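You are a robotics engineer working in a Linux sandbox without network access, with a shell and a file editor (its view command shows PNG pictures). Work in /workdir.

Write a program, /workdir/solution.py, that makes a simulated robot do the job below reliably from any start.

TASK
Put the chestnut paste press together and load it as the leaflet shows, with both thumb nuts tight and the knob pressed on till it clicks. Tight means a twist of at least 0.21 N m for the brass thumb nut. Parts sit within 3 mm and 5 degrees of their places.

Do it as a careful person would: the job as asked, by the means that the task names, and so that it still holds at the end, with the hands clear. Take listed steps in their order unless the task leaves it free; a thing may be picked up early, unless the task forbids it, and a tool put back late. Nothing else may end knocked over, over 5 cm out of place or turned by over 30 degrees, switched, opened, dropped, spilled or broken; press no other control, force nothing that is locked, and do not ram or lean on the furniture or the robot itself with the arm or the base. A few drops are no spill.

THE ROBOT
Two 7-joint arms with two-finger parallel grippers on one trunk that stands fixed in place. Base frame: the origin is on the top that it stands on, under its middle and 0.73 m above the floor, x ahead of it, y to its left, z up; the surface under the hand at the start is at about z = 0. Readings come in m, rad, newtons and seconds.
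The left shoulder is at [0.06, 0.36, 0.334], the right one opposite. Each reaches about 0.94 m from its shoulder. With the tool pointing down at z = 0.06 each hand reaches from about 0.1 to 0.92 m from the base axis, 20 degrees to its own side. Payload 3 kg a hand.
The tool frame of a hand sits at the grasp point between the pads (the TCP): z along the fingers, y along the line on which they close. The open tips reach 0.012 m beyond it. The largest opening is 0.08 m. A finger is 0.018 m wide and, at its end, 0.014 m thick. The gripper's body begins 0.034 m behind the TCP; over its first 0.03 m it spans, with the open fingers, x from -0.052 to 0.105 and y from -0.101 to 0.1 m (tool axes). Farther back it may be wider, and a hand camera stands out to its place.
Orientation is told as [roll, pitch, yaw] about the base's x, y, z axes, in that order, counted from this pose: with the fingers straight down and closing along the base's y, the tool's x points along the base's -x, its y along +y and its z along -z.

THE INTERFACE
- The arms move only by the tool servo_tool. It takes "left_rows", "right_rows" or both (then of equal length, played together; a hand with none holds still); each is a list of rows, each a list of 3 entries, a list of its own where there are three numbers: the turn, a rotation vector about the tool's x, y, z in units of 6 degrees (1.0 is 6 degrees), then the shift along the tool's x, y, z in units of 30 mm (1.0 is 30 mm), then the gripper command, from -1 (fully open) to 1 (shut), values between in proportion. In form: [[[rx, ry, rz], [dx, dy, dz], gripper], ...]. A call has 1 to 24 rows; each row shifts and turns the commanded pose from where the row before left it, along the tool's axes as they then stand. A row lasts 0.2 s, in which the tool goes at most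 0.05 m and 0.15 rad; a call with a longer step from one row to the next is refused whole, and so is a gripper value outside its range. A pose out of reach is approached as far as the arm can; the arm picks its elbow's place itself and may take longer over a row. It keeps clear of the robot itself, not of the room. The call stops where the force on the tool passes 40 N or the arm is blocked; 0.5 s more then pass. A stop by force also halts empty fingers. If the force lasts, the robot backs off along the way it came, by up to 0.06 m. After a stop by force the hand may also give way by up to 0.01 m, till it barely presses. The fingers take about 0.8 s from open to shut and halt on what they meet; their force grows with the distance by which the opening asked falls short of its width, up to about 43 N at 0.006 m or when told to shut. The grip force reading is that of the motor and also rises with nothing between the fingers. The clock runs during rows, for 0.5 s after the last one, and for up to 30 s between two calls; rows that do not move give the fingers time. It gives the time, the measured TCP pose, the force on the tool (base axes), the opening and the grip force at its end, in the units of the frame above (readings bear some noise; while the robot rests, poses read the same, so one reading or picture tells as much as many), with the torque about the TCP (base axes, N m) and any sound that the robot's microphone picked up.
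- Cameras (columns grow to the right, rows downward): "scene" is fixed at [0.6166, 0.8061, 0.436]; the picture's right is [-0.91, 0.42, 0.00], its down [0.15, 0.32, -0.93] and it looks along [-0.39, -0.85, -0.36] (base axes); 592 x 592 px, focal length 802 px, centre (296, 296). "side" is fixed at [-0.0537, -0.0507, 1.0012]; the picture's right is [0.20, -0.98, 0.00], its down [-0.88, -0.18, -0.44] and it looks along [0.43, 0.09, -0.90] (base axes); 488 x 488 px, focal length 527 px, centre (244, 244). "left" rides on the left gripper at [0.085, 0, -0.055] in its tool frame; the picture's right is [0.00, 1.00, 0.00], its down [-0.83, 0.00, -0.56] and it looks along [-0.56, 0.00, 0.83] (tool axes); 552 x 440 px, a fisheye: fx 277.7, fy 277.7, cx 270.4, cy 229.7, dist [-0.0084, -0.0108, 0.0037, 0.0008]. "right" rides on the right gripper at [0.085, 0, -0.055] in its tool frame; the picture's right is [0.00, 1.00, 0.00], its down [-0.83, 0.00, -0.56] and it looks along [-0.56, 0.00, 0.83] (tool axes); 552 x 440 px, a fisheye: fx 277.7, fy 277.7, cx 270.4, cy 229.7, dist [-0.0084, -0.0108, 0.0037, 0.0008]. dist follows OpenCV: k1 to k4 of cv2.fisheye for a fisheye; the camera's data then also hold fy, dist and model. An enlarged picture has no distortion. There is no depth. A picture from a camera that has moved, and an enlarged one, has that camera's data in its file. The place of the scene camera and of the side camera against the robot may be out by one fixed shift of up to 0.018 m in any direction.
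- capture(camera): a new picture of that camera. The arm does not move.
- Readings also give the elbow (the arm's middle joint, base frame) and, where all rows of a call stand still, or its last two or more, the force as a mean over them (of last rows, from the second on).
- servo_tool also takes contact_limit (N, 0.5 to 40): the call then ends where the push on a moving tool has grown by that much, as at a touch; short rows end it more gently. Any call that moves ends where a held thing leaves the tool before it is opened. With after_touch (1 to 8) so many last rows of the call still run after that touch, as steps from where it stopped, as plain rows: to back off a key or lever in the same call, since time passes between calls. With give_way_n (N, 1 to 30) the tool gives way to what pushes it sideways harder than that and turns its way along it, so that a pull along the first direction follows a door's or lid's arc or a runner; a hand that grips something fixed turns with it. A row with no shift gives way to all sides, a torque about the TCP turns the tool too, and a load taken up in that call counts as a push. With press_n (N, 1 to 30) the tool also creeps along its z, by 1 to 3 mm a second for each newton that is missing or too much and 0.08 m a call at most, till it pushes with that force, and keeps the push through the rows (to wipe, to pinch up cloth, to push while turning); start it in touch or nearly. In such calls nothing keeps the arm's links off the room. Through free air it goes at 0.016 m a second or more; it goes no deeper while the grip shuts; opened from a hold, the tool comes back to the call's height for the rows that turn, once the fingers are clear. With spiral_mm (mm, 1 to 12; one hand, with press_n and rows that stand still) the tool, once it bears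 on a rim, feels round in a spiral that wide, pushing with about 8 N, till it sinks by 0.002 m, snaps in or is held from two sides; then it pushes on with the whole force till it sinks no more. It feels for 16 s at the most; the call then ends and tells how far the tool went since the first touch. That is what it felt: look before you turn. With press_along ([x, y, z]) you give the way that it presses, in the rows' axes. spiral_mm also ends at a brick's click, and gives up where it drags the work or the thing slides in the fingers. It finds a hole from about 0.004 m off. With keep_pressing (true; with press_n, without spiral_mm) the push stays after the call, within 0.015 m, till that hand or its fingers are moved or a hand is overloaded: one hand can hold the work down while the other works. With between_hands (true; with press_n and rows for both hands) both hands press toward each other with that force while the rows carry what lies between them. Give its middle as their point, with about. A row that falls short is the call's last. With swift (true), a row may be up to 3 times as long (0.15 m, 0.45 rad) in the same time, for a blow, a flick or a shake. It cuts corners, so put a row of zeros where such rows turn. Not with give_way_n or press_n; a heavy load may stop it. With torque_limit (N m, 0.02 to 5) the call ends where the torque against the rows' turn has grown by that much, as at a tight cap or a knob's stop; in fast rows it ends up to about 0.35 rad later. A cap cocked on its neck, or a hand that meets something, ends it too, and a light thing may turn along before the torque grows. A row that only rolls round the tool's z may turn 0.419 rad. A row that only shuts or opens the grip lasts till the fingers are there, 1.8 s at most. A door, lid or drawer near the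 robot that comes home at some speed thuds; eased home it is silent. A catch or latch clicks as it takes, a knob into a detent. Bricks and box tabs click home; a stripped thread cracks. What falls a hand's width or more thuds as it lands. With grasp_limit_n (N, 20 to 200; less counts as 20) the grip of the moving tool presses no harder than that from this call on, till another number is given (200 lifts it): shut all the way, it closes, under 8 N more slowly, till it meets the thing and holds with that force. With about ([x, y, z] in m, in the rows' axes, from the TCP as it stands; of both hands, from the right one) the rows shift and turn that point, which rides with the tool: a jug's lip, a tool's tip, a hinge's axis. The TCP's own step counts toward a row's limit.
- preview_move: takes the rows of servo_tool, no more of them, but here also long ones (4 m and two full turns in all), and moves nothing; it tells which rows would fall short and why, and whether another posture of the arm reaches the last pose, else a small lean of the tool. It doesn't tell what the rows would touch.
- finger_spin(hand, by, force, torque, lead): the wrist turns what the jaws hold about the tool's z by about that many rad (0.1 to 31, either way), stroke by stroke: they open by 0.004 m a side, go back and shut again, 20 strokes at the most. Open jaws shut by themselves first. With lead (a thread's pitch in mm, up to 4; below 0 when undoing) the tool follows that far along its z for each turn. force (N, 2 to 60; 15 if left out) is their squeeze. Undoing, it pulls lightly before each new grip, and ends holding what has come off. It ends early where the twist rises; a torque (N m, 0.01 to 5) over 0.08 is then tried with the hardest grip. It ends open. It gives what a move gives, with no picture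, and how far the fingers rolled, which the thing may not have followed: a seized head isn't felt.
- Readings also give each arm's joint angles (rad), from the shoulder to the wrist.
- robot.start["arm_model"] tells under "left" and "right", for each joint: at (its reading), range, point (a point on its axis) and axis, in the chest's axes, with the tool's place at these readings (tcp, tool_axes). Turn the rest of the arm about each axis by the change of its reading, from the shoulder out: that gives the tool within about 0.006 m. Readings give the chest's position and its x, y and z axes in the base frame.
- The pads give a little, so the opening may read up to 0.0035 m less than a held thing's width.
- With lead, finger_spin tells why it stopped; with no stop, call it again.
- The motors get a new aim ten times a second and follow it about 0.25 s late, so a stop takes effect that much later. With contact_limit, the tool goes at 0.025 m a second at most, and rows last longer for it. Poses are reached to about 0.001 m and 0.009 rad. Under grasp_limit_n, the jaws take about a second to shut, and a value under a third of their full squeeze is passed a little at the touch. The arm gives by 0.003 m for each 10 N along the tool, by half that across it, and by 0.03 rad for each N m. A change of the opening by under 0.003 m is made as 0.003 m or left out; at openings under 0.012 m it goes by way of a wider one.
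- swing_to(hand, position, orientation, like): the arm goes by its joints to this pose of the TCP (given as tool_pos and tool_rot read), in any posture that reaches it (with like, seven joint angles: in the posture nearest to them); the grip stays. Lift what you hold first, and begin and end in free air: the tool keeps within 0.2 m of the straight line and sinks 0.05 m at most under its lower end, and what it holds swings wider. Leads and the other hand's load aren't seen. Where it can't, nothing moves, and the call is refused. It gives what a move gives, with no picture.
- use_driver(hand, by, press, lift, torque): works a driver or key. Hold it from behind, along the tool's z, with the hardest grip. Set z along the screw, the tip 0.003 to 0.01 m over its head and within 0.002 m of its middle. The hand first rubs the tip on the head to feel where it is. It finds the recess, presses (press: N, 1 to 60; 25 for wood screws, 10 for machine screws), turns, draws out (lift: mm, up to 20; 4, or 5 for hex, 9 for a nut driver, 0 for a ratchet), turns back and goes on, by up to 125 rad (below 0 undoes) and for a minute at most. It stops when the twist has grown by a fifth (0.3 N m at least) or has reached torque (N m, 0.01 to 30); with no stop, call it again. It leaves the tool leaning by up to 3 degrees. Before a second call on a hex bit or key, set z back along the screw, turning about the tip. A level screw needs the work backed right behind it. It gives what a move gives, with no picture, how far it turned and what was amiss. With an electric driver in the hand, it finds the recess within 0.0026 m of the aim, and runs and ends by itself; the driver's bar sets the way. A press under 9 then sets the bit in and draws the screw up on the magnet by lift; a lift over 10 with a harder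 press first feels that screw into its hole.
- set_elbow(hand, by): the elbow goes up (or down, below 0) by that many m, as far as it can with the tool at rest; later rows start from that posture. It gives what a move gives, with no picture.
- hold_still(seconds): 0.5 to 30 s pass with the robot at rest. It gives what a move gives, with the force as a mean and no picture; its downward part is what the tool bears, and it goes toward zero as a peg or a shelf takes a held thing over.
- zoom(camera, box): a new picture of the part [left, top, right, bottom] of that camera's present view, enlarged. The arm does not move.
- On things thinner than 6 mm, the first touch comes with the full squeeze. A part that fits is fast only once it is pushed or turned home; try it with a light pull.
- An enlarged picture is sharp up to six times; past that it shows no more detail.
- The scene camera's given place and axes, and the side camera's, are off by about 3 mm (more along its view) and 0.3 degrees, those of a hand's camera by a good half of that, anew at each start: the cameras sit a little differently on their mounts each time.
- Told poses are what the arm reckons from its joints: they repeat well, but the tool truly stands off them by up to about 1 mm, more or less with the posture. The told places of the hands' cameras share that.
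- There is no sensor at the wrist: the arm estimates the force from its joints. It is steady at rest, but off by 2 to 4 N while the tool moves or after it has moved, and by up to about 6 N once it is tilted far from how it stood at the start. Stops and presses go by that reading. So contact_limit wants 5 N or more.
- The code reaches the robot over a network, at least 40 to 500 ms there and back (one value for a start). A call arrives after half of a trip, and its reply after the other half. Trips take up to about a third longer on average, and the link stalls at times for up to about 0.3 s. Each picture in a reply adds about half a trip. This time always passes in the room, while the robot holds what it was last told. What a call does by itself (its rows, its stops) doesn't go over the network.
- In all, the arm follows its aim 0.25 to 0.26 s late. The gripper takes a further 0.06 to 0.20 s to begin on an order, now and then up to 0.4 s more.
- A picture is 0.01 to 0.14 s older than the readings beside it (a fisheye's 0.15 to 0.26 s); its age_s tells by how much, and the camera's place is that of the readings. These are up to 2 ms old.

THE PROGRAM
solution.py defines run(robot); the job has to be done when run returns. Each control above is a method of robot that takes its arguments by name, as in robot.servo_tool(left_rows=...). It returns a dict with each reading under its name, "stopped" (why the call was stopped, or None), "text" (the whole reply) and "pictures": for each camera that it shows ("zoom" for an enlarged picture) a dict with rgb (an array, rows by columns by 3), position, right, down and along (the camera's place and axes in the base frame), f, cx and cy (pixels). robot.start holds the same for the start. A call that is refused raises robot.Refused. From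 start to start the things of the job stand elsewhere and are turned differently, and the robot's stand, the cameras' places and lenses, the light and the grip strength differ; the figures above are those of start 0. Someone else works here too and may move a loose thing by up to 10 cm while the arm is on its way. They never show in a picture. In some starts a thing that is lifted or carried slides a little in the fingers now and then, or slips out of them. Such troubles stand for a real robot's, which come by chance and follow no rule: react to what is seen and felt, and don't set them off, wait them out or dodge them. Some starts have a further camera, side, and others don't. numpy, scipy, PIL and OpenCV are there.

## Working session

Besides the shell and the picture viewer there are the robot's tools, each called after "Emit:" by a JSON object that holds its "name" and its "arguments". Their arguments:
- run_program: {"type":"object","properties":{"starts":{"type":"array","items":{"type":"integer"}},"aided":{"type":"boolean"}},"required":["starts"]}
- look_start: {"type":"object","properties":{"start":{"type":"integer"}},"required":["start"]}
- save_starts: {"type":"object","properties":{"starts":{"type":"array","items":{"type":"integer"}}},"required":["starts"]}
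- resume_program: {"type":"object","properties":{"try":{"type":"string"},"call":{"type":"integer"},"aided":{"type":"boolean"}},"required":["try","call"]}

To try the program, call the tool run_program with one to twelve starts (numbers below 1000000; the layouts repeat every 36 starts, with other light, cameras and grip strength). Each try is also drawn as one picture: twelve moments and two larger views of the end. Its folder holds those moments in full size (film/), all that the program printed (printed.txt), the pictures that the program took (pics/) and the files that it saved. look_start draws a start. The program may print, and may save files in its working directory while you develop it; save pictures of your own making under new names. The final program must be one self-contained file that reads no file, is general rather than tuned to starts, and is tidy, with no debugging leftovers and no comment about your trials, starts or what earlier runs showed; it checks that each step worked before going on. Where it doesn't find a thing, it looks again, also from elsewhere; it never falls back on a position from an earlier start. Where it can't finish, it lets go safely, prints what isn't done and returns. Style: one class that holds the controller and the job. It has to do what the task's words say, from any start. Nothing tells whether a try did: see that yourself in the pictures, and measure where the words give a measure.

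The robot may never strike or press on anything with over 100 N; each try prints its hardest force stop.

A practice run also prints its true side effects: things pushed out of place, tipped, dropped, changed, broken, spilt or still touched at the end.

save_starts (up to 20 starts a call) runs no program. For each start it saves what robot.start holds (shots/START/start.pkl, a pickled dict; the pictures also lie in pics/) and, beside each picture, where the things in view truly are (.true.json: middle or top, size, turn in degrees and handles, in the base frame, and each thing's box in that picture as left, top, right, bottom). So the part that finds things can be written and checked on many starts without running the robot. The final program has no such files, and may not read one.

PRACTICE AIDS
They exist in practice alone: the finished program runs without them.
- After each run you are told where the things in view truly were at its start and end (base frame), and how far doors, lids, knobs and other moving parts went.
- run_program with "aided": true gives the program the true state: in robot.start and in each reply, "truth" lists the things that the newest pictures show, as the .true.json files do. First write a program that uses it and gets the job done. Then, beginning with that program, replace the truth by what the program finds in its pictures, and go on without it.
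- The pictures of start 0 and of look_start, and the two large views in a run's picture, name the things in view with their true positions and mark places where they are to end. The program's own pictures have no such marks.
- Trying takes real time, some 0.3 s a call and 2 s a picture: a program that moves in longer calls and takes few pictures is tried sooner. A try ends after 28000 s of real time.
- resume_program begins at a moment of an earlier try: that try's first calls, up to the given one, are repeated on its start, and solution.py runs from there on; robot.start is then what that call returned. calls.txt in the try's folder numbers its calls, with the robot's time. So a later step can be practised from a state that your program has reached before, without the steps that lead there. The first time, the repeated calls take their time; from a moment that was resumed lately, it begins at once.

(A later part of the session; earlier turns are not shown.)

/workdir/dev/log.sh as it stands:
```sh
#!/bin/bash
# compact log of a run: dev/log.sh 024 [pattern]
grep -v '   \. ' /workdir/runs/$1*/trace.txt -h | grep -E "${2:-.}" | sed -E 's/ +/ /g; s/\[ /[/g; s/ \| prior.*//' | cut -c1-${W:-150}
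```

View /workdir/pics/a.png

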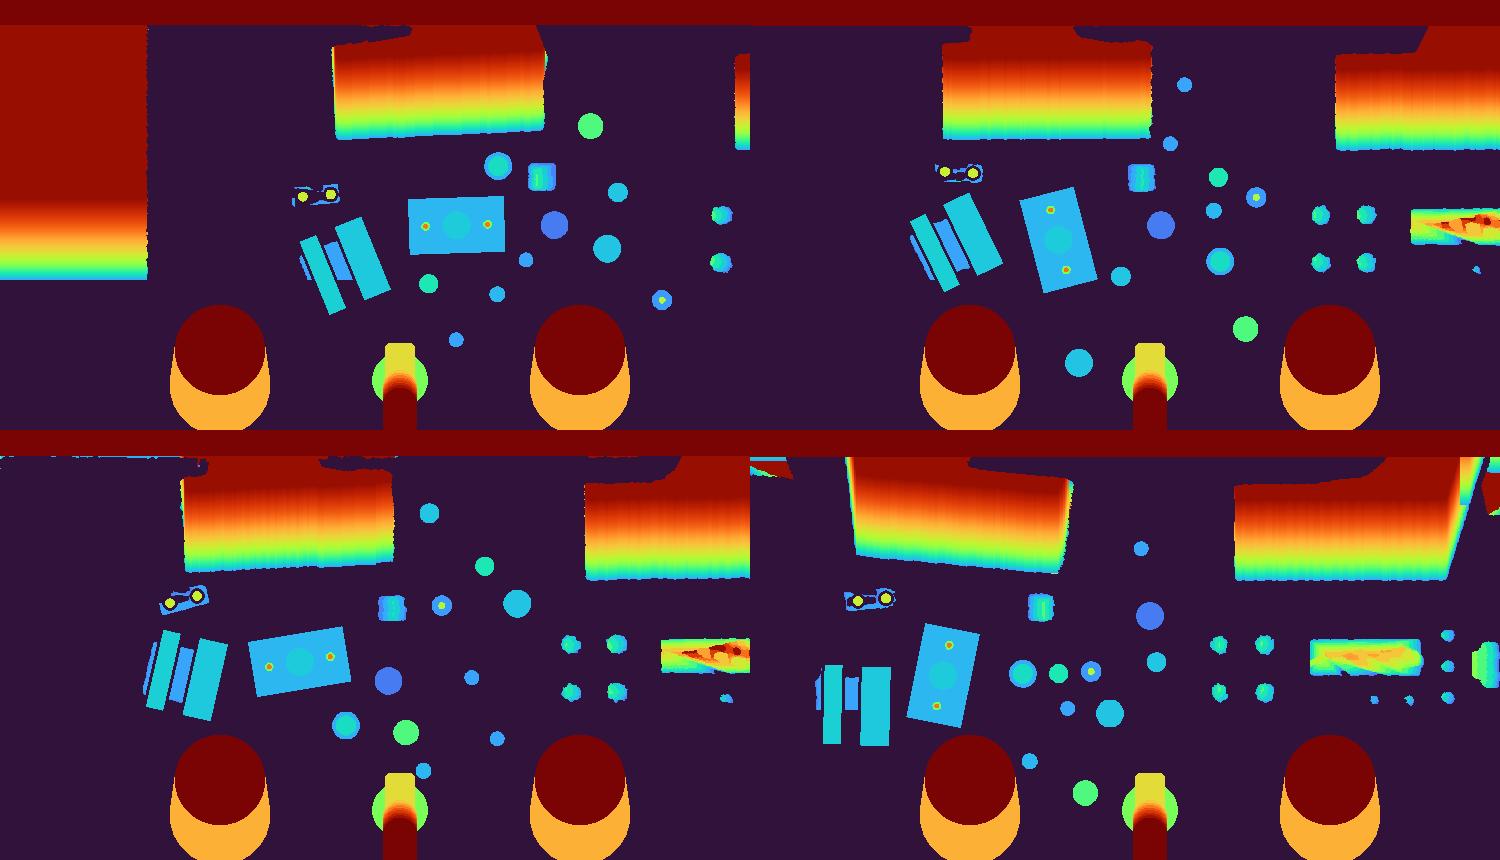

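Emit:
{"name": "run_program", "arguments": {"starts": [3,6], "aided": true}}

```text
start 3: the program ran to its end; ended at 1303 s after 774 calls; force stops 0; side effects: none; picture: runs/034_start3/film.png
truly, at the start (base frame, m): press base middle [0.307, 0.286, 0.089], turned -90.0 degrees; catch cup middle [0.44, 0.239, 0.01], turned 69.0 degrees; barrel shelf middle [0.234, 0.473, 0.019], turned 24.0 degrees; perforated die middle [0.211, -0.037, 0.015], turned 131.0 degrees; red seal ring middle [0.168, 0.179, 0.004], turned 25.0 degrees; clear barrel middle [0.164, 0.068, 0.025], turned -136.0 degrees; chestnut paste roll middle [0.173, 0.258, 0.018], turned 111.0 degrees; piston middle [0.513, -0.081, 0.043], turned -125.0 degrees; long sleeve middle [0.364, 0.498, 0.053], turned -76.0 degrees; long sleeve middle [0.377, 0.444, 0.053], turned -76.0 degrees; top bar middle [0.199, 0.552, 0.02], turned 24.0 degrees; guide bush middle [0.175, -0.141, 0.009], turned -163.0 degrees; brass thumb nut middle [0.41, 0.027, 0.007], turned -92.0 degrees; brass thumb nut middle [0.351, 0.122, 0.007], turned 90.0 degrees; round knob middle [0.246, 0.108, 0.013], turned 63.0 degrees; paste board middle [0.406, 0.115, 0.002], turned -90.0 degrees
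truly, at the end (base frame, m): press base middle [0.307, 0.286, 0.089], turned -90.0 degrees; catch cup middle [0.307, 0.284, 0.028], turned 108.0 degrees; barrel shelf middle [0.307, 0.285, 0.066], turned -90.0 degrees; perforated die middle [0.307, 0.285, 0.077], turned 141.0 degrees; red seal ring middle [0.307, 0.285, 0.081], turned -86.0 degrees; clear barrel middle [0.307, 0.285, 0.11], turned 163.0 degrees; chestnut paste roll middle [0.306, 0.285, 0.109], turned -159.0 degrees; piston middle [0.307, 0.285, 0.169], turned -15.0 degrees; long sleeve middle [0.307, 0.223, 0.111], turned -177.0 degrees; long sleeve middle [0.308, 0.348, 0.111], turned -66.0 degrees; top bar middle [0.307, 0.285, 0.157], turned -90.0 degrees; guide bush middle [0.307, 0.285, 0.161], turned -114.0 degrees; brass thumb nut middle [0.307, 0.224, 0.169], turned -39.0 degrees; brass thumb nut middle [0.307, 0.348, 0.169], turned 32.0 degrees; round knob middle [0.307, 0.285, 0.215], turned 63.0 degrees
paste: it has slipped out of the fingers
bar: no hand can bring it to its place

start 6: the program ran to its end; ended at 983 s after 615 calls; force stops 0; side effects: none; picture: runs/034_start6/film.png
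truly, at the start (base frame, m): press base middle [0.285, 0.318, 0.089], turned 3.0 degrees; catch cup middle [0.105, 0.203, 0.01], turned 176.0 degrees; barrel shelf middle [0.208, 0.483, 0.019], turned -7.0 degrees; perforated die middle [0.183, -0.119, 0.015], turned -113.0 degrees; red seal ring middle [0.085, 0.105, 0.004], turned 32.0 degrees; clear barrel middle [0.317, -0.006, 0.025], turned -177.0 degrees; chestnut paste roll middle [0.293, 0.116, 0.018], turned 12.0 degrees; piston middle [0.293, -0.153, 0.043], turned 67.0 degrees; long sleeve middle [0.382, 0.479, 0.053], turned -75.0 degrees; long sleeve middle [0.396, 0.425, 0.053], turned -75.0 degrees; top bar middle [0.218, 0.568, 0.02], turned -7.0 degrees; guide bush middle [0.538, 0.007, 0.009], turned 117.0 degrees; brass thumb nut middle [0.346, -0.079, 0.007], turned 69.0 degrees; brass thumb nut middle [0.54, 0.065, 0.007], turned -131.0 degrees; round knob middle [0.323, 0.188, 0.013], turned -10.0 degrees; press leaflet middle [0.571, 0.37, 0.133], turned -90.0 degrees
truly, at the end (base frame, m): press base middle [0.285, 0.318, 0.089], turned 3.0 degrees; catch cup middle [0.286, 0.318, 0.028], turned -162.0 degrees; barrel shelf middle [0.285, 0.318, 0.066], turned 3.0 degrees; perforated die middle [0.284, 0.317, 0.077], turned 60.0 degrees; red seal ring middle [0.284, 0.317, 0.082], turned -62.0 degrees; clear barrel middle [0.284, 0.317, 0.11], turned 106.0 degrees; chestnut paste roll middle [0.283, 0.318, 0.109], turned 85.0 degrees; piston middle [0.285, 0.317, 0.169], turned 80.0 degrees; long sleeve middle [0.223, 0.314, 0.111], turned -141.0 degrees; long sleeve middle [0.347, 0.321, 0.111], turned -102.0 degrees; top bar middle [0.218, 0.568, 0.02], turned -7.0 degrees;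 guide bush middle [0.538, 0.007, 0.009], turned 117.0 degrees; brass thumb nut middle [0.346, -0.079, 0.007], turned 69.0 degrees; brass thumb nut middle [0.54, 0.065, 0.007], turned -131.0 degrees; round knob middle [0.323, 0.188, 0.013], turned -10.0 degrees
truly, parts that move: window sash turns from 0 (shut) to 80 (open) degrees: 0 at the start, 0 to 0 on the way, 0 at the end
barrel: the barrel is not where it was
bar: no hand can bring it to its place
bar: no hand can bring it to its place
bar: no hand can bring it to its place
bar: no hand can bring it to its place
bar: no hand can bring it to its place
bar: no hand can bring it to its place
bar: no hand can bring it to its place
Not done: bar, bush, nut, nut, knob
```

```bash
cd /workdir; for s in 3 6; do W=110 dev/log.sh 034_start$s "PLAN|SEAT|HOVER|REFUSED|^[a-zN]"; done
```

```text
#37 46s PLAN cup cost 4.4 right tilt 0 pick 1.0 put 3.3 cpu 1
#68 120s SEAT cup sup 0.46 off [-0.1 -0.1 -1.1] ERR cup [-0.8 0.3 -0.6] lean 1.4/0
#69 123s PLAN shelf cost 29.1 left tilt 36 pick 2.5 put 0.7 RELAY[300. 0.] cpu 5
#96 176s PLAN shelf cost 11.4 right tilt 0 pick 0.8 put 10.0 cpu 1
#133 240s SEAT shelf sup 0.85 off [-0.6 -0.2 -1.2] ERR shelf [0.6 0.6 -1.2] lean 0.5/0 dyaw -0.1
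#134 242s PLAN die cost 3.6 right tilt 0 pick 1.6 put 2.0 cpu 1
#165 288s SEAT die sup 0.77 off [0.4 0.4 -1.5] ERR die [-0.1 -0. -1.5] lean 0.1/0
#166 290s PLAN ring cost 5.7 right tilt 0 pick 0.7 put 5.0 cpu 1
#199 339s SEAT ring sup 0.83 off [0. -0.8 -1.1] ERR ring [-0.5 0.3 -1.6] lean 0.3/0
#200 342s PLAN barrel cost 1.9 right tilt 0 pick 0.9 put 1.0 cpu 1
#231 386s SEAT barrel sup 0.39 off [-0.4 0.1 -0.2] ERR barrel [-2.3 1.3 -0.2] lean 0.6/0
#232 389s PLAN paste cost 4.0 right tilt 0 pick 3.3 put 0.7 cpu 1
#237 394s HOVER refused [1.4 0.3 0. 1.8 -0. 1.1 -0.9] [1.4 0.3 -0. 1.8 0. 1.1 -0.9] [1.4 0.7 0. 1.9 -0. 0.6 -0
#237 394s PLAN paste cost 9.5 right tilt 0 pick 8.8 put 0.7 cpu 1
#241 398s HOVER refused [1.4 0.3 0. 1.8 -0. 1.1 -0.9] [1.4 0.3 -0. 1.8 0. 1.1 -0.9] [1.4 0.7 0. 1.9 -0. 0.6 -0
#241 398s PLAN paste cost 15.0 right tilt 0 pick 14.3 put 0.7 cpu 3
#245 404s HOVER refused [1.4 0.3 0. 1.8 -0. 1.1 -0.9] [1.4 0.3 -0. 1.8 0. 1.1 -0.9] [1.4 0.7 0. 1.9 -0. 0.6 -0
#245 404s PLAN paste cost 20.1 left tilt 60 pick 3.5 put 3.4 cpu 9
paste: it has slipped out of the fingers
#292 482s PLAN paste cost 20.5 right tilt 0 pick 19.8 put 0.7 cpu 4
#297 510s HOVER refused [1.3 0.3 0.1 1.8 -0. 1.1 -0.9] [1.4 0.3 -0. 1.8 0. 1.1 -0.9] [1.4 0.7 0. 1.9 -0. 0.6 -
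#297 510s PLAN paste cost 21.4 left tilt 60 pick 4.8 put 3.4 cpu 9
#333 576s SEAT paste sup 0.50 off [0.1 -0.1 0.5] ERR paste [1.3 0.3 -0.4] lean 0.5/0
#334 578s PLAN piston cost 2.0 right tilt 0 pick 0.7 put 0.7 cpu 1
#370 638s SEAT piston sup 0.51 off [-0. -0.6 -0.7] ERR piston [-2.2 -0.1 -0.1] lean 0.3/0
#370 638s PLAN sleeve cost 9.8 left tilt 12 pick 1.8 put 4.9 cpu 2
#370 638s PLAN sleeve cost 9.9 left tilt 12 pick 1.9 put 4.9 cpu 2
#405 699s SEAT sleeve sup 0.67 off [0.1 -0.5 -0.2] ERR sleeve [-0.1 -0. -0.2] lean 0.2/0
#406 701s PLAN sleeve cost 10.6 left tilt 24 pick 0.9 put 4.7 cpu 2
#438 748s SEAT sleeve sup 0.71 off [0.7 -0.2 -0.3] ERR sleeve [0.1 -1.1 -0.4] lean 0.2/0
#439 750s PLAN bar cost inf cpu 0
bar: no hand can bring it to its place
#469 787s PLAN bar cost 12.4 left tilt 36 pick 1.8 put 2.4 cpu 2
#507 855s SEAT bar sup 0.77 off [-0.4 -0. -0.3] ERR bar [0.4 -0.8 -0.7] lean 0.7/0 dyaw -0.2
#508 857s PLAN bush cost 7.5 left tilt 12 pick 0.7 put 4.3 cpu 2
#545 910s SEAT bush sup 0.75 off [-0.3 0.2 -0.2] ERR bush [-0.7 -0.7 -0.1] lean 0.6/0
#546 912s PLAN nut cost 4.7 right tilt 0 pick 2.0 put 2.1 cpu 1
#546 912s PLAN nut cost 3.4 right tilt 0 pick 0.7 put 2.1 cpu 1
#641 1083s SEAT nut sup 0.73 off [0. -0.5 -0.5] ERR nut [0.3 0.9 -0.5] lean 0.2/0
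#642 1086s PLAN nut cost 4.2 right tilt 0 pick 2.0 put 2.2 cpu 1
#734 1241s SEAT nut sup 0.72 off [-0. 0.1 -0.2] ERR nut [1.1 0.3 -0.2] lean 0.5/0
#735 1244s PLAN knob cost 1.4 right tilt 0 pick 0.7 put 0.7 cpu 1
#771 1294s SEAT knob sup 0.63 off [-0. -0.1 -1.3] ERR knob [-0.1 0.7 -0.8] lean 0.4/0
#36 42s PLAN cup cost 5.1 right tilt 0 pick 1.7 put 3.4 cpu 0
#68 113s SEAT cup sup 0.53 off [1.3 -1.1 0.7] ERR cup [1. 0.2 1.2] lean 0.5/0
#69 116s PLAN shelf cost 29.9 left tilt 36 pick 3.4 put 0.7 RELAY[450. -60.] cpu 2
#97 167s PLAN shelf cost 11.7 right tilt 0 pick 1.1 put 10.0 cpu 0
#134 230s SEAT shelf sup 0.89 off [1.1 -0.4 0.9] ERR shelf [0.4 -0.5 0.9] lean 0.5/0 dyaw -0.2
#135 232s PLAN die cost 10.7 right tilt 12 pick 3.1 put 5.0 cpu 2
#166 284s SEAT die sup 0.57 off [-0.5 1.1 -0.9] ERR die [-0.9 -0.7 -1.1] lean 0.6/0
#167 286s PLAN ring cost 7.9 right tilt 12 pick 2.0 put 3.4 cpu 1
#200 334s SEAT ring sup 0.85 off [0.5 -0.9 -0.2] ERR ring [0.1 -0.2 -0.7] lean 0.0/0
#201 337s PLAN barrel cost 1.9 right tilt 0 pick 0.8 put 1.0 cpu 1
barrel: the barrel is not where it was
#241 387s PLAN barrel cost 2.7 right tilt 0 pick 1.0 put 1.0 cpu 1
#276 458s SEAT barrel sup 0.40 off [0.2 -1.7 2.6] ERR barrel [-0.6 -0.6 2.6] lean 0.7/0
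#277 460s PLAN paste cost 1.4 right tilt 0 pick 0.7 put 0.7 cpu 1
#308 502s SEAT paste sup 0.47 off [0.3 0.5 0.1] ERR paste [1.6 0.4 0.6] lean 0.8/0
#309 504s PLAN piston cost 3.7 right tilt 0 pick 3.0 put 0.7 cpu 1
#339 548s SEAT piston sup 0.74 off [-0. 0.6 -1.3] ERR piston [-0.8 -0.1 -0.8] lean 0.2/0
#339 548s PLAN sleeve cost 14.2 left tilt 0 pick 1.9 put 0.7 RELAY[450. 30.] cpu 6
#339 548s PLAN sleeve cost 14.2 left tilt 0 pick 1.9 put 0.7 RELAY[450. 30.] cpu 6
#366 606s PLAN sleeve cost 14.2 left tilt 0 pick 1.9 put 0.7 RELAY[450. -60.] cpu 6
#366 606s PLAN sleeve cost 4.7 right tilt 0 pick 0.8 put 3.4 cpu 1
#401 669s SEAT sleeve sup 0.63 off [-0.1 -0.7 -0.2] ERR sleeve [-0.6 0.1 -0.2] lean 0.1/0
#402 671s PLAN sleeve cost 9.0 left tilt 12 pick 1.1 put 4.7 cpu 2
#437 728s SEAT sleeve sup 0.70 off [0.5 -1. 0.3] ERR sleeve [-0.1 0.4 0.3] lean 0.2/0
#438 730s PLAN bar cost inf cpu 1
bar: no hand can bring it to its place
#467 765s PLAN bar cost inf cpu 0
bar: no hand can bring it to its place
#496 806s PLAN bar cost inf cpu 0
bar: no hand can bring it to its place
#525 848s PLAN bar cost inf cpu 0
bar: no hand can bring it to its place
#554 889s PLAN bar cost inf cpu 1
bar: no hand can bring it to its place
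#583 929s PLAN bar cost inf cpu 0
bar: no hand can bring it to its place
#612 969s PLAN bar cost inf cpu 0
bar: no hand can bring it to its place
Not done: bar, bush, nut, nut, knob
```

```bash
cd /workdir && wc -l src/*.py && cat src/a_geom.py src/b_kin.py src/c_parts.py
```

```text
   96 src/a_geom.py
  118 src/b_kin.py
  157 src/c_parts.py
  100 src/d_room.py
  249 src/e_vision.py
  174 src/f_find.py
  129 src/g_plan.py
  744 src/h_job.py
 1767 total
"""Assembles and loads the chestnut paste press, in the order of its leaflet.

Lengths are in millimetres and angles in radians; a pose is a 4 x 4 matrix in the base frame.
"""
from functools import lru_cache
from heapq import heappop, heappush
from itertools import product
from types import SimpleNamespace as Record

import cv2
import numpy as np
from scipy.spatial.transform import Rotation

DEG = np.pi / 180


# ----------------------------------------------------------------------------------------------
# Poses
# ----------------------------------------------------------------------------------------------

def spin(axis, angle):
    """Rotation matrices about the x (0), y (1) or z (2) axis."""
    angle = np.asarray(angle, float)
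    out = np.zeros(angle.shape + (3, 3))
    i, j = (axis + 1) % 3, (axis + 2) % 3
    out[..., axis, axis] = 1
    out[..., i, i] = out[..., j, j] = np.cos(angle)
    out[..., j, i] = np.sin(angle)
    out[..., i, j] = -np.sin(angle)
    return out


def frame(position=(0, 0, 0), rotation=np.eye(3)):
    out = np.eye(4)
    out[:3, :3], out[:3, 3] = rotation, position
    return out


def upright(position, yaw=0.0):
    return frame(position, spin(2, yaw))


def shifted(pose, shift):
    return frame(pose[:3, 3] + shift, pose[:3, :3])


def raised(pose, height):
    return shifted(pose, (0, 0, height))


def apply(pose, points):
    return np.asarray(points) @ pose[:3, :3].T + pose[:3, 3]


def inverse(pose):
    return np.linalg.inv(pose)


def yaw_of(pose):
    return np.arctan2(pose[1, 0] - pose[0, 1], pose[0, 0] + pose[1, 1])


def lean_of(pose):
    return np.arccos(np.clip(pose[2, 2], -1, 1))


def turn_between(start, goal):
    """The rotation vector from one pose to another, in the first one's axes."""
    return Rotation.from_matrix(start[:3, :3].T @ goal[:3, :3]).as_rotvec()


def turned(vector):
    return Rotation.from_rotvec(vector).as_matrix()


def norm(vectors):
    return np.linalg.norm(vectors, axis=-1)


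def unit(vectors):
    return vectors / (norm(vectors)[..., None] + 1e-12)


def circle(radius, z=0, x=0, y=0, count=24):
    angles = (np.arange(count) + 0.5) * 2 * np.pi / count
    return np.c_[x + radius * np.cos(angles), y + radius * np.sin(angles), np.full(count, z)]


FINGERS_DOWN = np.diag([-1.0, 1.0, -1.0])


def tool_axes(yaw, tilt=0.0):
    """The tool turned about the vertical and tilted about the line on which its jaws close."""
    return spin(2, yaw) @ spin(1, tilt) @ FINGERS_DOWN


# ----------------------------------------------------------------------------------------------
# The robot's arms and hands
# ----------------------------------------------------------------------------------------------

SIDES = {"left": -1, "right": 1}
OTHER = {"left": "right", "right": "left"}
JOINT_LOW = np.array([-2.862, -1.728, -2.862, 0.105, -2.862, -0.576, -3.648])
JOINT_HIGH = np.array([2.862, 1.728, 2.862, 3.037, 2.862, 3.124, 2.077])
UPPER_ARM, FOREARM, HAND_LINK = np.array([[82.5, 0, 316], [-82.5, 0, 384], [-88, 0, 207]])
PARKED = np.array([-1.5, 0.2, 0, 0.6, 0, 2.34, 0])
POLE = np.array([(-15, 0, 100), (-135, 0, 700)])
POLE_GAP = 160
FINGER_TIP = 12

# The hand without fingers and camera, as boxes in the tool frame: (x from, to, y from, to, z from, to).
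HAND_BOXES = [(-22, 22, -101, 101, -50, -33), (-31, 31, -101, 101, -105, -50),
              (-52, -27, -16, 16, -86, -44), (25, 85, -13, 13, -102, -60),
              (-44, 44, -22, 22, -190, -103), (-35, 35, -92, 50, -190, -103)]
CAMERA_CUBE = frame((85, 0, -55), spin(1, -34 * DEG))


def shoulder(hand):
    return np.array([60.0, -360.0 * SIDES[hand], 334.0])


def limbs(hand, joints):
    """The places of the elbow and the wrist, and the forearm's axes, for one posture or many."""
    q1, q2, q3, q4 = np.transpose(joints)[:4]
    upper = spin(2, SIDES[hand] * q1) @ spin(1, q2) @ spin(2, SIDES[hand] * q3)
    lower = upper @ spin(1, q4)
    elbow = shoulder(hand) + upper @ UPPER_ARM
    return elbow, elbow + lower @ FOREARM, lower


def forward(hand, joints):
    """The tool's pose in a posture."""
    _, wrist, lower = limbs(hand, joints)
    last = lower @ spin(2, SIDES[hand] * joints[4]) @ spin(1, joints[5])
    return frame(wrist + last @ HAND_LINK, last @ spin(2, SIDES[hand] * joints[6]))


def from_pole(points):
    return norm(np.cross(points - POLE[0], unit(POLE[1] - POLE[0])))


def postures(hand, pose):
    """All joint angles that reach a pose, for a fine sweep of the last joint."""
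    side = SIDES[hand]
    q7 = np.linspace(JOINT_LOW[6], JOINT_HIGH[6], 500)
    last = pose[:3, :3] @ spin(2, -side * q7)
    reach = pose[:3, 3] - last @ HAND_LINK - shoulder(hand)
    local = np.einsum("nij,ni->nj", last, reach)
    a, b = norm(UPPER_ARM), norm(FOREARM)
    crook = np.arctan2(UPPER_ARM[0], UPPER_ARM[2]) - np.arctan2(FOREARM[0], FOREARM[2])
    with np.errstate(invalid="ignore"):
        q4 = np.arccos((norm(reach) ** 2 - a * a - b * b) / (2 * a * b)) + crook
        span = spin(1, -q4) @ UPPER_ARM + FOREARM
        spread = np.arccos(span[:, 2] / np.hypot(local[:, 0], local[:, 2]))
    found = []
    for q6 in np.arctan2(-local[:, 0], local[:, 2]) + np.array([spread, -spread]):
        fifth = last @ spin(1, -q6)
        seen = np.einsum("nij,ni->nj", fifth, reach) * span[:, :1]
        q5 = -np.arctan2(seen[:, 1], seen[:, 0])
        upper = fifth @ spin(2, -q5) @ spin(1, -q4)
        for k in (1, -1):
            found.append(np.c_[side * np.arctan2(k * upper[:, 1, 2], k * upper[:, 0, 2]),
                               k * np.arccos(np.clip(upper[:, 2, 2], -1, 1)),
                               side * np.arctan2(k * upper[:, 2, 1], -k * upper[:, 2, 0]), q4,
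                               side * q5, (q6 - JOINT_LOW[5]) % (2 * np.pi) + JOINT_LOW[5], q7])
    found = np.vstack(found)
    return found[((found > JOINT_LOW + 0.03) & (found < JOINT_HIGH - 0.03)).all(1)]


def easiest_posture(hand, pose, below=None):
    """The least strained joint angles for a pose, and their strain (infinite if there are none).

    Given a posture below, they are ones from which the arm can glide down to it. An arm with its
    elbow turned aside can't do that through the upright stand of its shoulder.
    """
    found = postures(hand, pose)
    found = found[(found[:, 1] > -1.25) & (found[:, 3] > 0.6)]
    if below is None:
        found = found[abs(found[:, 2]) < 1.9]
    elif abs(below[2]) > 0.25 and below[1] > 0:
        found = found[(found[:, 1] > 0.15) & (abs(found - below).max(1) < 1.1)]
    else:
        found = found[abs(found - below).max(1) < 0.7]
    elbow, wrist, _ = limbs(hand, found)
    spare = from_pole(np.linspace(elbow, wrist, 7)).min(0, initial=np.inf) - POLE_GAP
    room = np.minimum(found - JOINT_LOW, JOINT_HIGH - found)
    strain = (3 * np.exp(-room / 0.15).sum(1) + 3 * np.exp((0.6 - found[:, 3]) / 0.15) + 2 * np.exp(-abs(spare) / 8)
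              + 1.5 * np.minimum(abs(found[:, 2]), found[:, 2] ** 2) + 0.7 * found[:, 4] ** 2)
    strain[spare < 0] = np.inf
    return (found[strain.argmin()], strain.min()) if np.isfinite(strain).any() else (None, np.inf)


def box_skin(box, spacing=6):
    """Points on the surface of a box."""
    ticks = [np.linspace(low, high, int((high - low) / spacing) + 2)
             for low, high in zip(box[::2], box[1::2])]
    grid = np.stack(np.meshgrid(*ticks), -1).reshape(-1, 3)
    return grid[((grid == box[::2]) | (grid == box[1::2])).any(1)]


def finger_boxes(opening):
    gap = opening / 2
    one = [(-9, 9, gap, gap + 14, -6, FINGER_TIP), (-11, 11, gap + 2, gap + 20, -16, -6),
           (-11, 11, gap + 2, gap + 26, -34, -16)]
    return one + [(x0, x1, -y1, -y0, z0, z1) for x0, x1, y0, y1, z0, z1 in one]


HAND_SKIN = np.vstack([box_skin(box) for box in HAND_BOXES] + [apply(CAMERA_CUBE, box_skin((-15, 15) * 3))])


def hand_skin(opening):
    return np.vstack([HAND_SKIN] + [box_skin(box, 4) for box in finger_boxes(opening)])


# ----------------------------------------------------------------------------------------------
# The parts of the press
# ----------------------------------------------------------------------------------------------

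POST = 62
POST_TOP = 178
FALLEN = 30 * DEG
UPSIDE_DOWN = 150 * DEG


def line_edge(start, end):
    """An edge is a row of points, each followed by the direction in which the edge runs there."""
    start, way = np.array(start, float), np.subtract(end, start)
    count = int(norm(way) / 1.5) + 1
    return np.c_[start + np.outer(np.arange(count) + 0.5, way / count), np.tile(unit(way), (count, 1))]


def rim_edge(x, radius, z):
    points = circle(radius, count=int(3 * radius) + 10)
    return np.c_[points + (x, 0, z), np.cross((0, 0, 1), unit(points))]


def slab_edges(a, b, corner, top):
    edges = []
    for z in (0, top):
        for side in (-1, 1):
            edges.append(line_edge((corner - a, side * b, z), (a - corner, side * b, z)))
            edges.append(line_edge((side * a, corner - b, z), (side * a, b - corner, z)))
    return edges


def tubes_of(x, outline):
    """A turned body as a stack of tubes: x, inner and outer radius, underside and top."""
    corners = np.array(outline, float)
    (r0, z0), (r1, z1) = corners.T, np.roll(corners, 1, 0).T
    levels = np.unique(np.r_[z0, *(np.arange(min(a, b), max(a, b), 2.5)
                                   for a, b in zip(z0[r0 != r1], z1[r0 != r1]))])
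    tubes = []
    for low, high in zip(levels, levels[1:]):
        z = (low + high) / 2
        cut = (z0 < z) != (z1 < z)
        radii = r0[cut] + (r1 - r0)[cut] * (z - z0[cut]) / (z1 - z0)[cut]
        tubes.append((x, radii.min(), radii.max(), low, high))
    return tubes


def shape(*lathes, slab=None, holes=()):
    """Turned bodies (x, outline as (radius, z) corners) and a slab with round holes (x, radius).

    A slab is (half length, half width, corner radius, thickness).
    """
    rims = [(x, r, z) for x, outline in lathes for r, z in outline if r]
    rims += [(x, r, z) for x, r in holes for z in (0, slab[3])]
    return Record(lathes=lathes, slab=slab, holes=holes,
                  creases=np.vstack([rim_edge(*rim) for rim in rims] + (slab_edges(*slab) if slab else [])),
                  tubes=np.array([tube for lathe in lathes for tube in tubes_of(*lathe)]).reshape(-1, 5),
                  height=max(z for _, _, z in rims) if slab else max(z for _, z in lathes[0][1]),
                  radius=np.hypot(*slab[:2]) if slab else max(r for _, r, _ in rims))


def turned_part(*outline):
    return shape((0, outline))


POST_OUTLINE = ((0, 18), (7.9, 18), (7.9, 62), (3.95, 62), (3.95, 176.8), (2.8, 178), (0, 178))
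SHAPES = {
    "base": shape((-POST, POST_OUTLINE), (POST, POST_OUTLINE),
                  (0, ((23.8, 18), (27.3, 18), (27.3, 23.5), (23.8, 23.5))), slab=(94.9, 54.8, 12, 18)),
    "cup": turned_part((0, 0), (20.7, 0), (27.1, 21), (25.6, 21), (0, 3)),
    "shelf": shape(slab=(77.9, 27.95, 0, 8), holes=((-POST, 4.9), (0, 18.6), (POST, 4.9))),
    "die": turned_part((0, 0), (17.5, 0), (17.5, 8.5), (27.1, 8.5), (27.1, 15.5), (26.5, 16), (19.6, 16),
                       (19.6, 26.6), (18.4, 30), (0, 30)),
    "ring": turned_part((20.85, 0), (26.5, 0), (26.95, 0.5), (26.95, 6.5), (26.5, 7), (20.85, 7),
                        (20.05, 6.2), (20.05, 0.8)),
    "barrel": turned_part((20.35, 0), (24.7, 0), (24.7, 50), (20.35, 50)),
    "paste": turned_part((0, 0), (17.1, 0), (18.4, 1.3), (18.4, 34), (17.4, 35), (0, 35)),
    "piston": turned_part((0, 0), (19.1, 0), (19.5, 0.7), (19.5, 11.3), (18.7, 12.2), (6.05, 12.2),
                          (6.05, 75.1), (4, 75.1), (4, 84), (3, 85), (0, 85)),
    "sleeve": turned_part((4.6, 0), (8.5, 0), (9, 0.5), (9, 81.5), (8.5, 82), (5.45, 82), (4.6, 81.15)),
    "bar": shape(slab=(77.9, 16.9, 0, 10), holes=((-POST, 4.8), (0, 10.6), (POST, 4.8))),
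    "bush": turned_part((6.6, 0), (9.65, 0), (9.65, 10.3), (15, 10.3), (15, 17.5), (14.5, 18), (7.25, 18),
                        (6.6, 17.35)),
    "nut": turned_part((4.3, 0), (7.9, 0), (7.9, 4.4), (13.95, 4.4), (13.95, 13.5), (13.45, 14), (5.15, 14),
                       (4.3, 13.2)),
    "knob": turned_part((0, 0), (12.9, 0), (12.9, 11.6), (19, 11.6), (19, 19), (17.7, 21.5), (0, 25)),
}

# The edges of the robot's own wide open pads, by which each hand camera is set right.
PAD_LINES = [((8.95, 42.5, 9.9), (8.8, 53.2, 10.3)), ((8.6, 49.5, 9.5), (8.9, 49.4, -3.4)),
             ((8.8, 54.2, 9.1), (9, 54.25, -3.4)), ((7.5, 48, -5.45), (-6.7, 48, -5.4)),
             ((-8.3, 47.2, -5.3), (-8.9, 42.4, -4.8))]
SHAPES["pads"] = Record(lathes=(), tubes=(), slab=None, creases=np.vstack(
    [line_edge(*np.multiply(line, (1, side, 1))) for line in PAD_LINES for side in (1, -1)]))


def leaflet_step(kind, seat, gates, width, tip, at=0, spots=((0, 0),), short=0):
    """One step of the leaflet.

    The part ends with its underside at the height seat, at the distance at along the line of the
    posts. On the way down it has to pass the gates, each a part that guides it and the height at
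    which they meet. It is gripped across width at one of the spots, with the finger tips tip above
    its underside, and is let go short of its seat where the hand cannot follow it all the way.
    """
    return Record(kind=kind, seat=seat, gates=gates, width=width, tip=tip, at=at, spots=spots,
                  short=short)


ON_POSTS = [("base", POST_TOP)]
LEAFLET = [
    leaflet_step("cup", 18, [("base", 23.5)], 54, 10),
    leaflet_step("shelf", 62, ON_POSTS, 11.7, 1.5, spots=((0, -22.15), (0, 22.15))),
    leaflet_step("die", 62, [("shelf", 70)], 39, 19),
    leaflet_step("ring", 78, [("die", 92)], 7, 2.5, spots=((0, -23.2), (0, 23.2)), short=12.5),
    leaflet_step("barrel", 85, [("die", 92)], 49.2, 33),
    leaflet_step("paste", 92, [("barrel", 135)], 36.8, 25, short=20),
    leaflet_step("piston", 127, [("barrel", 135)], 12, 57, short=1),
    leaflet_step("sleeve", 70, ON_POSTS, 18, 71, at=-POST),
    leaflet_step("sleeve", 70, ON_POSTS, 18, 71, at=POST),
    leaflet_step("bar", 152, [("base", 212), *ON_POSTS], 34, 2, spots=((-42, 0), (42, 0))),
    leaflet_step("bush", 152, [("piston", 212), ("piston", 202), ("bar", 162)], 30, 12.5, short=5),
    leaflet_step("nut", 162, ON_POSTS, 28, 8, at=-POST, short=6),
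    leaflet_step("nut", 162, ON_POSTS, 28, 8, at=POST, short=6),
    leaflet_step("knob", 203, [("piston", 212)], 38, 10, short=2),
]


# How far the finger tips go down a part that stands on its head, and its width there.
HEAD_GRIPS = {"cup": (12, 48), "die": (7, 35), "bush": (9, 19.3), "nut": (11.5, 28), "knob": (10, 25.8)}


def bounds(body, margin):
    """Points around a body."""
    form = SHAPES[body.kind]
    if form.slab:
        a, b = np.add(form.slab[:2], margin)
        outline = box_skin((-a, a, -b, b, 0, 0), 15)
    else:
        outline = circle(form.radius + margin, count=12)
    return apply(body.pose, np.vstack([outline, outline + (0, 0, form.height)]))


def corners_of(kind, pose):
    return apply(pose, SHAPES[kind].creases[:, :3])


def resting(kind, lean, yaw):
    """The pose of a part that rests on the table at a lean, with its middle above the origin."""
    pose = frame(rotation=spin(2, yaw) @ spin(1, lean))
    x, y, _ = apply(pose, (0, 0, SHAPES[kind].height / 2))
    return shifted(pose, (-x, -y, -corners_of(kind, pose)[:, 2].min()))


def alike(kind, pose):
    """The poses that a part's symmetry makes the same."""
    return [pose @ upright((0, 0, 0), yaw * DEG) for yaw in range(0, 360, 180 if SHAPES[kind].slab else 10)]
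```

```bash
cd /workdir && cat src/d_room.py src/g_plan.py
```

```text
# ----------------------------------------------------------------------------------------------
# The room as a map of heights
# ----------------------------------------------------------------------------------------------

CELL = 2
MAP_CORNER = np.array([-300, -1000])
MAP_SIZE = (650, 1000)
MARGINS = (0, 2, 4, 6, 10, 14, 20, 30)
ROBOT_FRONT = 200
UNSEEN_FROM = 650
TALLEST = 280
LEAFLET_SLOPE = 1.65
SILL_DEPTH = 62
SILL_LEVELS = (205, 275)
CELLS = np.moveaxis(np.indices(MAP_SIZE + (1,)), 0, -1)[:, :, 0] * CELL + (*(MAP_CORNER + CELL / 2), 0)


def cell_middles(z):
    return CELLS + (0, 0, z)


def grown(mask, margin):
    return cv2.distanceTransform((~mask).astype(np.uint8), cv2.DIST_L2, 5) * CELL <= margin


def cell_of(points):
    index = ((points[..., :2] - MAP_CORNER) // CELL).astype(int)
    return np.clip(index[..., 0], 0, MAP_SIZE[0] - 1), np.clip(index[..., 1], 0, MAP_SIZE[1] - 1)


def stamp(heights, outline, top):
    """Raises the map to top within the convex hull of some points."""
    corners = np.round(((outline[:, :2] - MAP_CORNER) / CELL - 0.5)[:, ::-1] * 16).astype(np.int32)
    patch = cv2.fillConvexPoly(np.zeros(MAP_SIZE, np.uint8), cv2.convexHull(corners), 1, shift=4)
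    np.maximum(heights, top, out=heights, where=patch > 0)


def stamp_part(heights, kind, pose):
    form = SHAPES[kind]
    if lean_of(pose) > FALLEN:
        stamp(heights, corners_of(kind, pose), corners_of(kind, pose)[:, 2].max())
    if form.slab:
        a, b, _, top = form.slab
        corners = apply(pose, [(x, y, top) for x in (-a, a) for y in (-b, b)])
        stamp(heights, corners, corners[:, 2].max())
    for x, outline in form.lathes:
        for radius, z in outline:
            rim = apply(pose, circle(radius, z, x))
            stamp(heights, rim, rim[:, 2].max())


@lru_cache(None)
def robot_heights():
    """The robot's feet and the leaning pole between them, with the room that they are to be left."""
    heights = np.zeros(MAP_SIZE, np.float32)
    stamp(heights, circle(55), 62)
    stamp(heights, np.vstack([circle(12, 0, x, y) for x in (-88, 61) for y in (-18, 18)]), 110)
    for x, _, z in np.linspace(*POLE, 25):
        stamp(heights, np.vstack([circle(34, 0, x), circle(34, 0, -200)]), z + 25)
    for hand in SIDES:
        x, y, _ = shoulder(hand)
        stamp(heights, np.vstack([circle(90, 0, x, y), circle(100, 0, x - 70, y)]), 140)
        stamp(heights, circle(90, 0, x, y), 400)
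    return heights


def stamp_idle_arm(heights, hand, angle):
    """The shoulder housing and the upper arm of an arm that waits with its first joint at an angle."""
    x, y, _ = shoulder(hand)
    dx, dy, _ = spin(2, SIDES[hand] * angle) @ (0, 62, 0)
    stamp(heights, np.vstack([circle(92, 0, x + dx, y + dy), circle(92, 0, x - dx, y - dy)]), 420)
    stamp(heights, circle(90, 0, x, y), 700)


def widened(heights, margin):
    return cv2.dilate(heights, cv2.getStructuringElement(cv2.MORPH_ELLIPSE, (2 * (margin // CELL) + 1,) * 2))


def maps_of(heights, brink):
    """The map grown sideways: by each of the margins for the hand, and by the forearm's radius.
    From the brink on, a window sill overhangs the table; only the hand may pass under it."""
    hand = [np.maximum(heights, robot_heights())]
    for more in np.diff(MARGINS):
        hand.append(widened(hand[-1], more))
    solid = np.maximum(heights, np.float32(SILL_LEVELS[1]) * (CELLS[..., 0] > brink))
    return Record(hand=np.array(hand), arm=widened(widened(solid, 24), 24), brink=brink)


def clearance(maps, points):
    """The widest of the margins that the points keep from everything; -1 if they touch."""
    i, j = cell_of(points)
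    x, _, z = points.T
    to_sill = maps.brink - x[(z > SILL_LEVELS[0]) & (z < SILL_LEVELS[1])].max(initial=0)
    kept = int(((maps.hand[:, i, j] < z).all(1) & (MARGINS < to_sill)).sum())
    return MARGINS[kept - 1] if kept else -1


def way_out(brink, points):
    """The shift that brings points out from under the sill."""
    return np.array([min(brink - 15 - points[:, 0].max(), 0), 0, 0])


# ----------------------------------------------------------------------------------------------
# Planning
# ----------------------------------------------------------------------------------------------

TILTS = np.array([0, 12, -12, 24, -24, 36, -36, 48, 60]) * DEG
TILT_COST = 12
RELAY_COST = 7
WAYPOINTS = [(-0.5, 2.5), (-0.05, 2.05), (-0.5, 1.5)]

# Ways to stand a fallen part up: the side on which the hand leans, its tilt and how far it then turns.
TURNS = ([(1, tilt, 96) for tilt in (-36, -30, -24, -18, -12)] + [(-1, tilt, 96) for tilt in (60, 48, 36)]
         + [(side, tilt, 0) for tilt in (0, 24, 36) for side in (1, -1)])


def grasp_of(step, spot, tilt):
    """The tool's pose in the frame of the part that it holds."""
    axes = tool_axes(0, tilt)
    reach = 6 * abs(np.cos(tilt)) + 9 * abs(np.sin(tilt))
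    height = step.tip + (reach if abs(tilt) < 130 * DEG else -reach)
    return frame((*spot, height) - (FINGER_TIP - 6) * axes[:, 2], axes)


def fits_hand(kind, grasp):
    """Whether a part that is held in a grasp leaves the body of the hand free."""
    form, points = SHAPES[kind], apply(grasp, HAND_SKIN)
    within = (abs(points[:, :2]) < form.slab[:2]).all(1) if form.slab else norm(points[:, :2]) < form.radius
    return not (within & (abs(points[:, 2] - form.height / 2) < form.height / 2 + 3)).any()


def grasp_on(part, grasp):
    """The tool's pose for a grasp of a part, leaving aside a slight lean of the part."""
    if lean_of(part.pose) > 4 * DEG:
        return part.pose @ grasp
    return frame(apply(part.pose, grasp[:3, 3]), spin(2, yaw_of(part.pose)) @ grasp[:3, :3])


def waiting_angle(hand, poses):
    """The angle at which an arm waits so that its shoulder housing is out of the way of some poses."""
    x, y = min((pose[:2, 3] - shoulder(hand)[:2] for pose in poses), key=norm)
    away = np.arctan2(SIDES[hand] * y, x) - np.pi
    return PARKED[0] if np.hypot(x, y) > 340 else round(float(np.clip(away, -2.8, -1.3)), 1)


def arm_is_clear(maps, hand, joints):
    """Whether forearm and wrist touch nothing."""
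    elbow, wrist, _ = limbs(hand, joints)
    points = np.vstack([np.linspace(elbow, wrist, 9), apply(forward(hand, joints), [(0, 0, -207)])])
    return (maps.arm[cell_of(points)] < points[:, 2] - 62).all() and from_pole(points).min() > 100


def descent_to(maps, hand, tool, skin, crest):
    """The postures in which an arm goes down to a pose from the height crest, and their cost; None
    if it can't."""
    points = apply(tool, skin)
    room, out = clearance(maps, points - (0, 0, 0.8)), way_out(maps.brink, points)
    if room > 0 and out.any():
        room = min(room, clearance(maps, points + (0, 0, 55)), clearance(maps, points + out + (0, 0, 20)))
    if room < 2:
        return None
    line, worst = [None], norm(out) / 30
    for rise in np.linspace(0, max(crest - tool[2, 3], 30), 5):
        joints, strain = easiest_posture(hand, shifted(tool, out * (rise > 0) + (0, 0, rise)), line[-1])
        if joints is None or not arm_is_clear(maps, hand, joints):
            return None
        line.append(joints)
        worst = max(worst, strain)
    return Record(hand=hand, tool=tool, low=line[1], high=line[-1], cost=worst + 20 / room)


def free_roll(maps, hand, joints, skin):
    """How far the tool can roll back and forth from a posture without touching anything."""
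    pose, ends = forward(hand, joints), []
    for way in (-0.1, 0.1):
        roll = 0
        while (way * SIDES[hand] * (joints[6] + SIDES[hand] * roll - np.mean([JOINT_LOW[6], JOINT_HIGH[6]])) < 0.23
               and clearance(maps, apply(pose @ upright((0, 0, 0), roll + way), skin)) >= 4):
            roll += way
        ends.append(roll)
    return ends


def swing_room(maps, hand, start, goal, skin):
    """The clearance of a swing between two postures, with some height to spare; -1 if the arm touches."""
    line = np.linspace(start, goal, 5 + int(abs(goal - start).max() / 0.08))
    if not all(arm_is_clear(maps, hand, joints) for joints in line[1:-1:2]):
        return -1
    return min(clearance(maps, apply(raised(forward(hand, joints), -25), skin)) for joints in line)


def stray(hand, start, goal):
    """How far the tool leaves the straight line in a swing."""
    path = np.array([forward(hand, joints)[:3, 3] for joints in np.linspace(start, goal, 9)])
    return norm(path - np.linspace(path[0], path[-1], 9)).max()


def route(maps, hand, start, goal, skin):
    """The shortest chain of swings to a posture that keeps clear of the room; empty if there is none."""
    stops = [start, goal] + [np.array([q1, q2, 0, q4, 0, np.pi - q2 - q4, q7])
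                             for q1 in np.arange(-1.6, 1.3, 0.4) for q2, q4 in WAYPOINTS
                             for q7 in np.linspace(start[6], goal[6], 3)]
    ends = min(swing_room(maps, hand, joints, joints, skin) for joints in (start, goal))
    for needed in np.unique(np.clip((30, 10, 4), 0, max(ends, 0)))[::-1]:
        queue, reached = [(0, 0, [0])], set()
        while queue:
            _, length, chain = heappop(queue)
            here = chain[-1]
            if here in reached or (here and swing_room(maps, hand, stops[chain[-2]], stops[here], skin) < needed):
                continue
            if here == 1:
                return [stops[index] for index in chain[1:]]
            reached.add(here)
            for index, joints in enumerate(stops):
                longer = length + 1 + norm(joints - stops[here])
                if index not in reached:
                    heappush(queue, (longer + norm(goal - joints) + (index != 1), longer, chain + [index]))
    return []


def free_places(kind, taken):
    """Poses in which a part can stand on the table, well clear of the cells that are taken."""
    crowded = grown(taken, 12)
    places = lattice((150, 480, 0), 30) + (390, 0, 0)
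    poses = [upright(place, yaw * DEG) for place in places[norm((places - (400, 0, 0)) * (1.5, 1, 0)).argsort()]
             for yaw in (range(0, 180, 30) if SHAPES[kind].slab else [0])]
    a, b = SHAPES[kind].slab[:2] if SHAPES[kind].slab else [SHAPES[kind].radius + 10] * 2
    cover = box_skin((-a, a, -b, b, 0, 0), 8)
    return [pose for pose in poses if not crowded[cell_of(apply(pose, cover))].any()]
```

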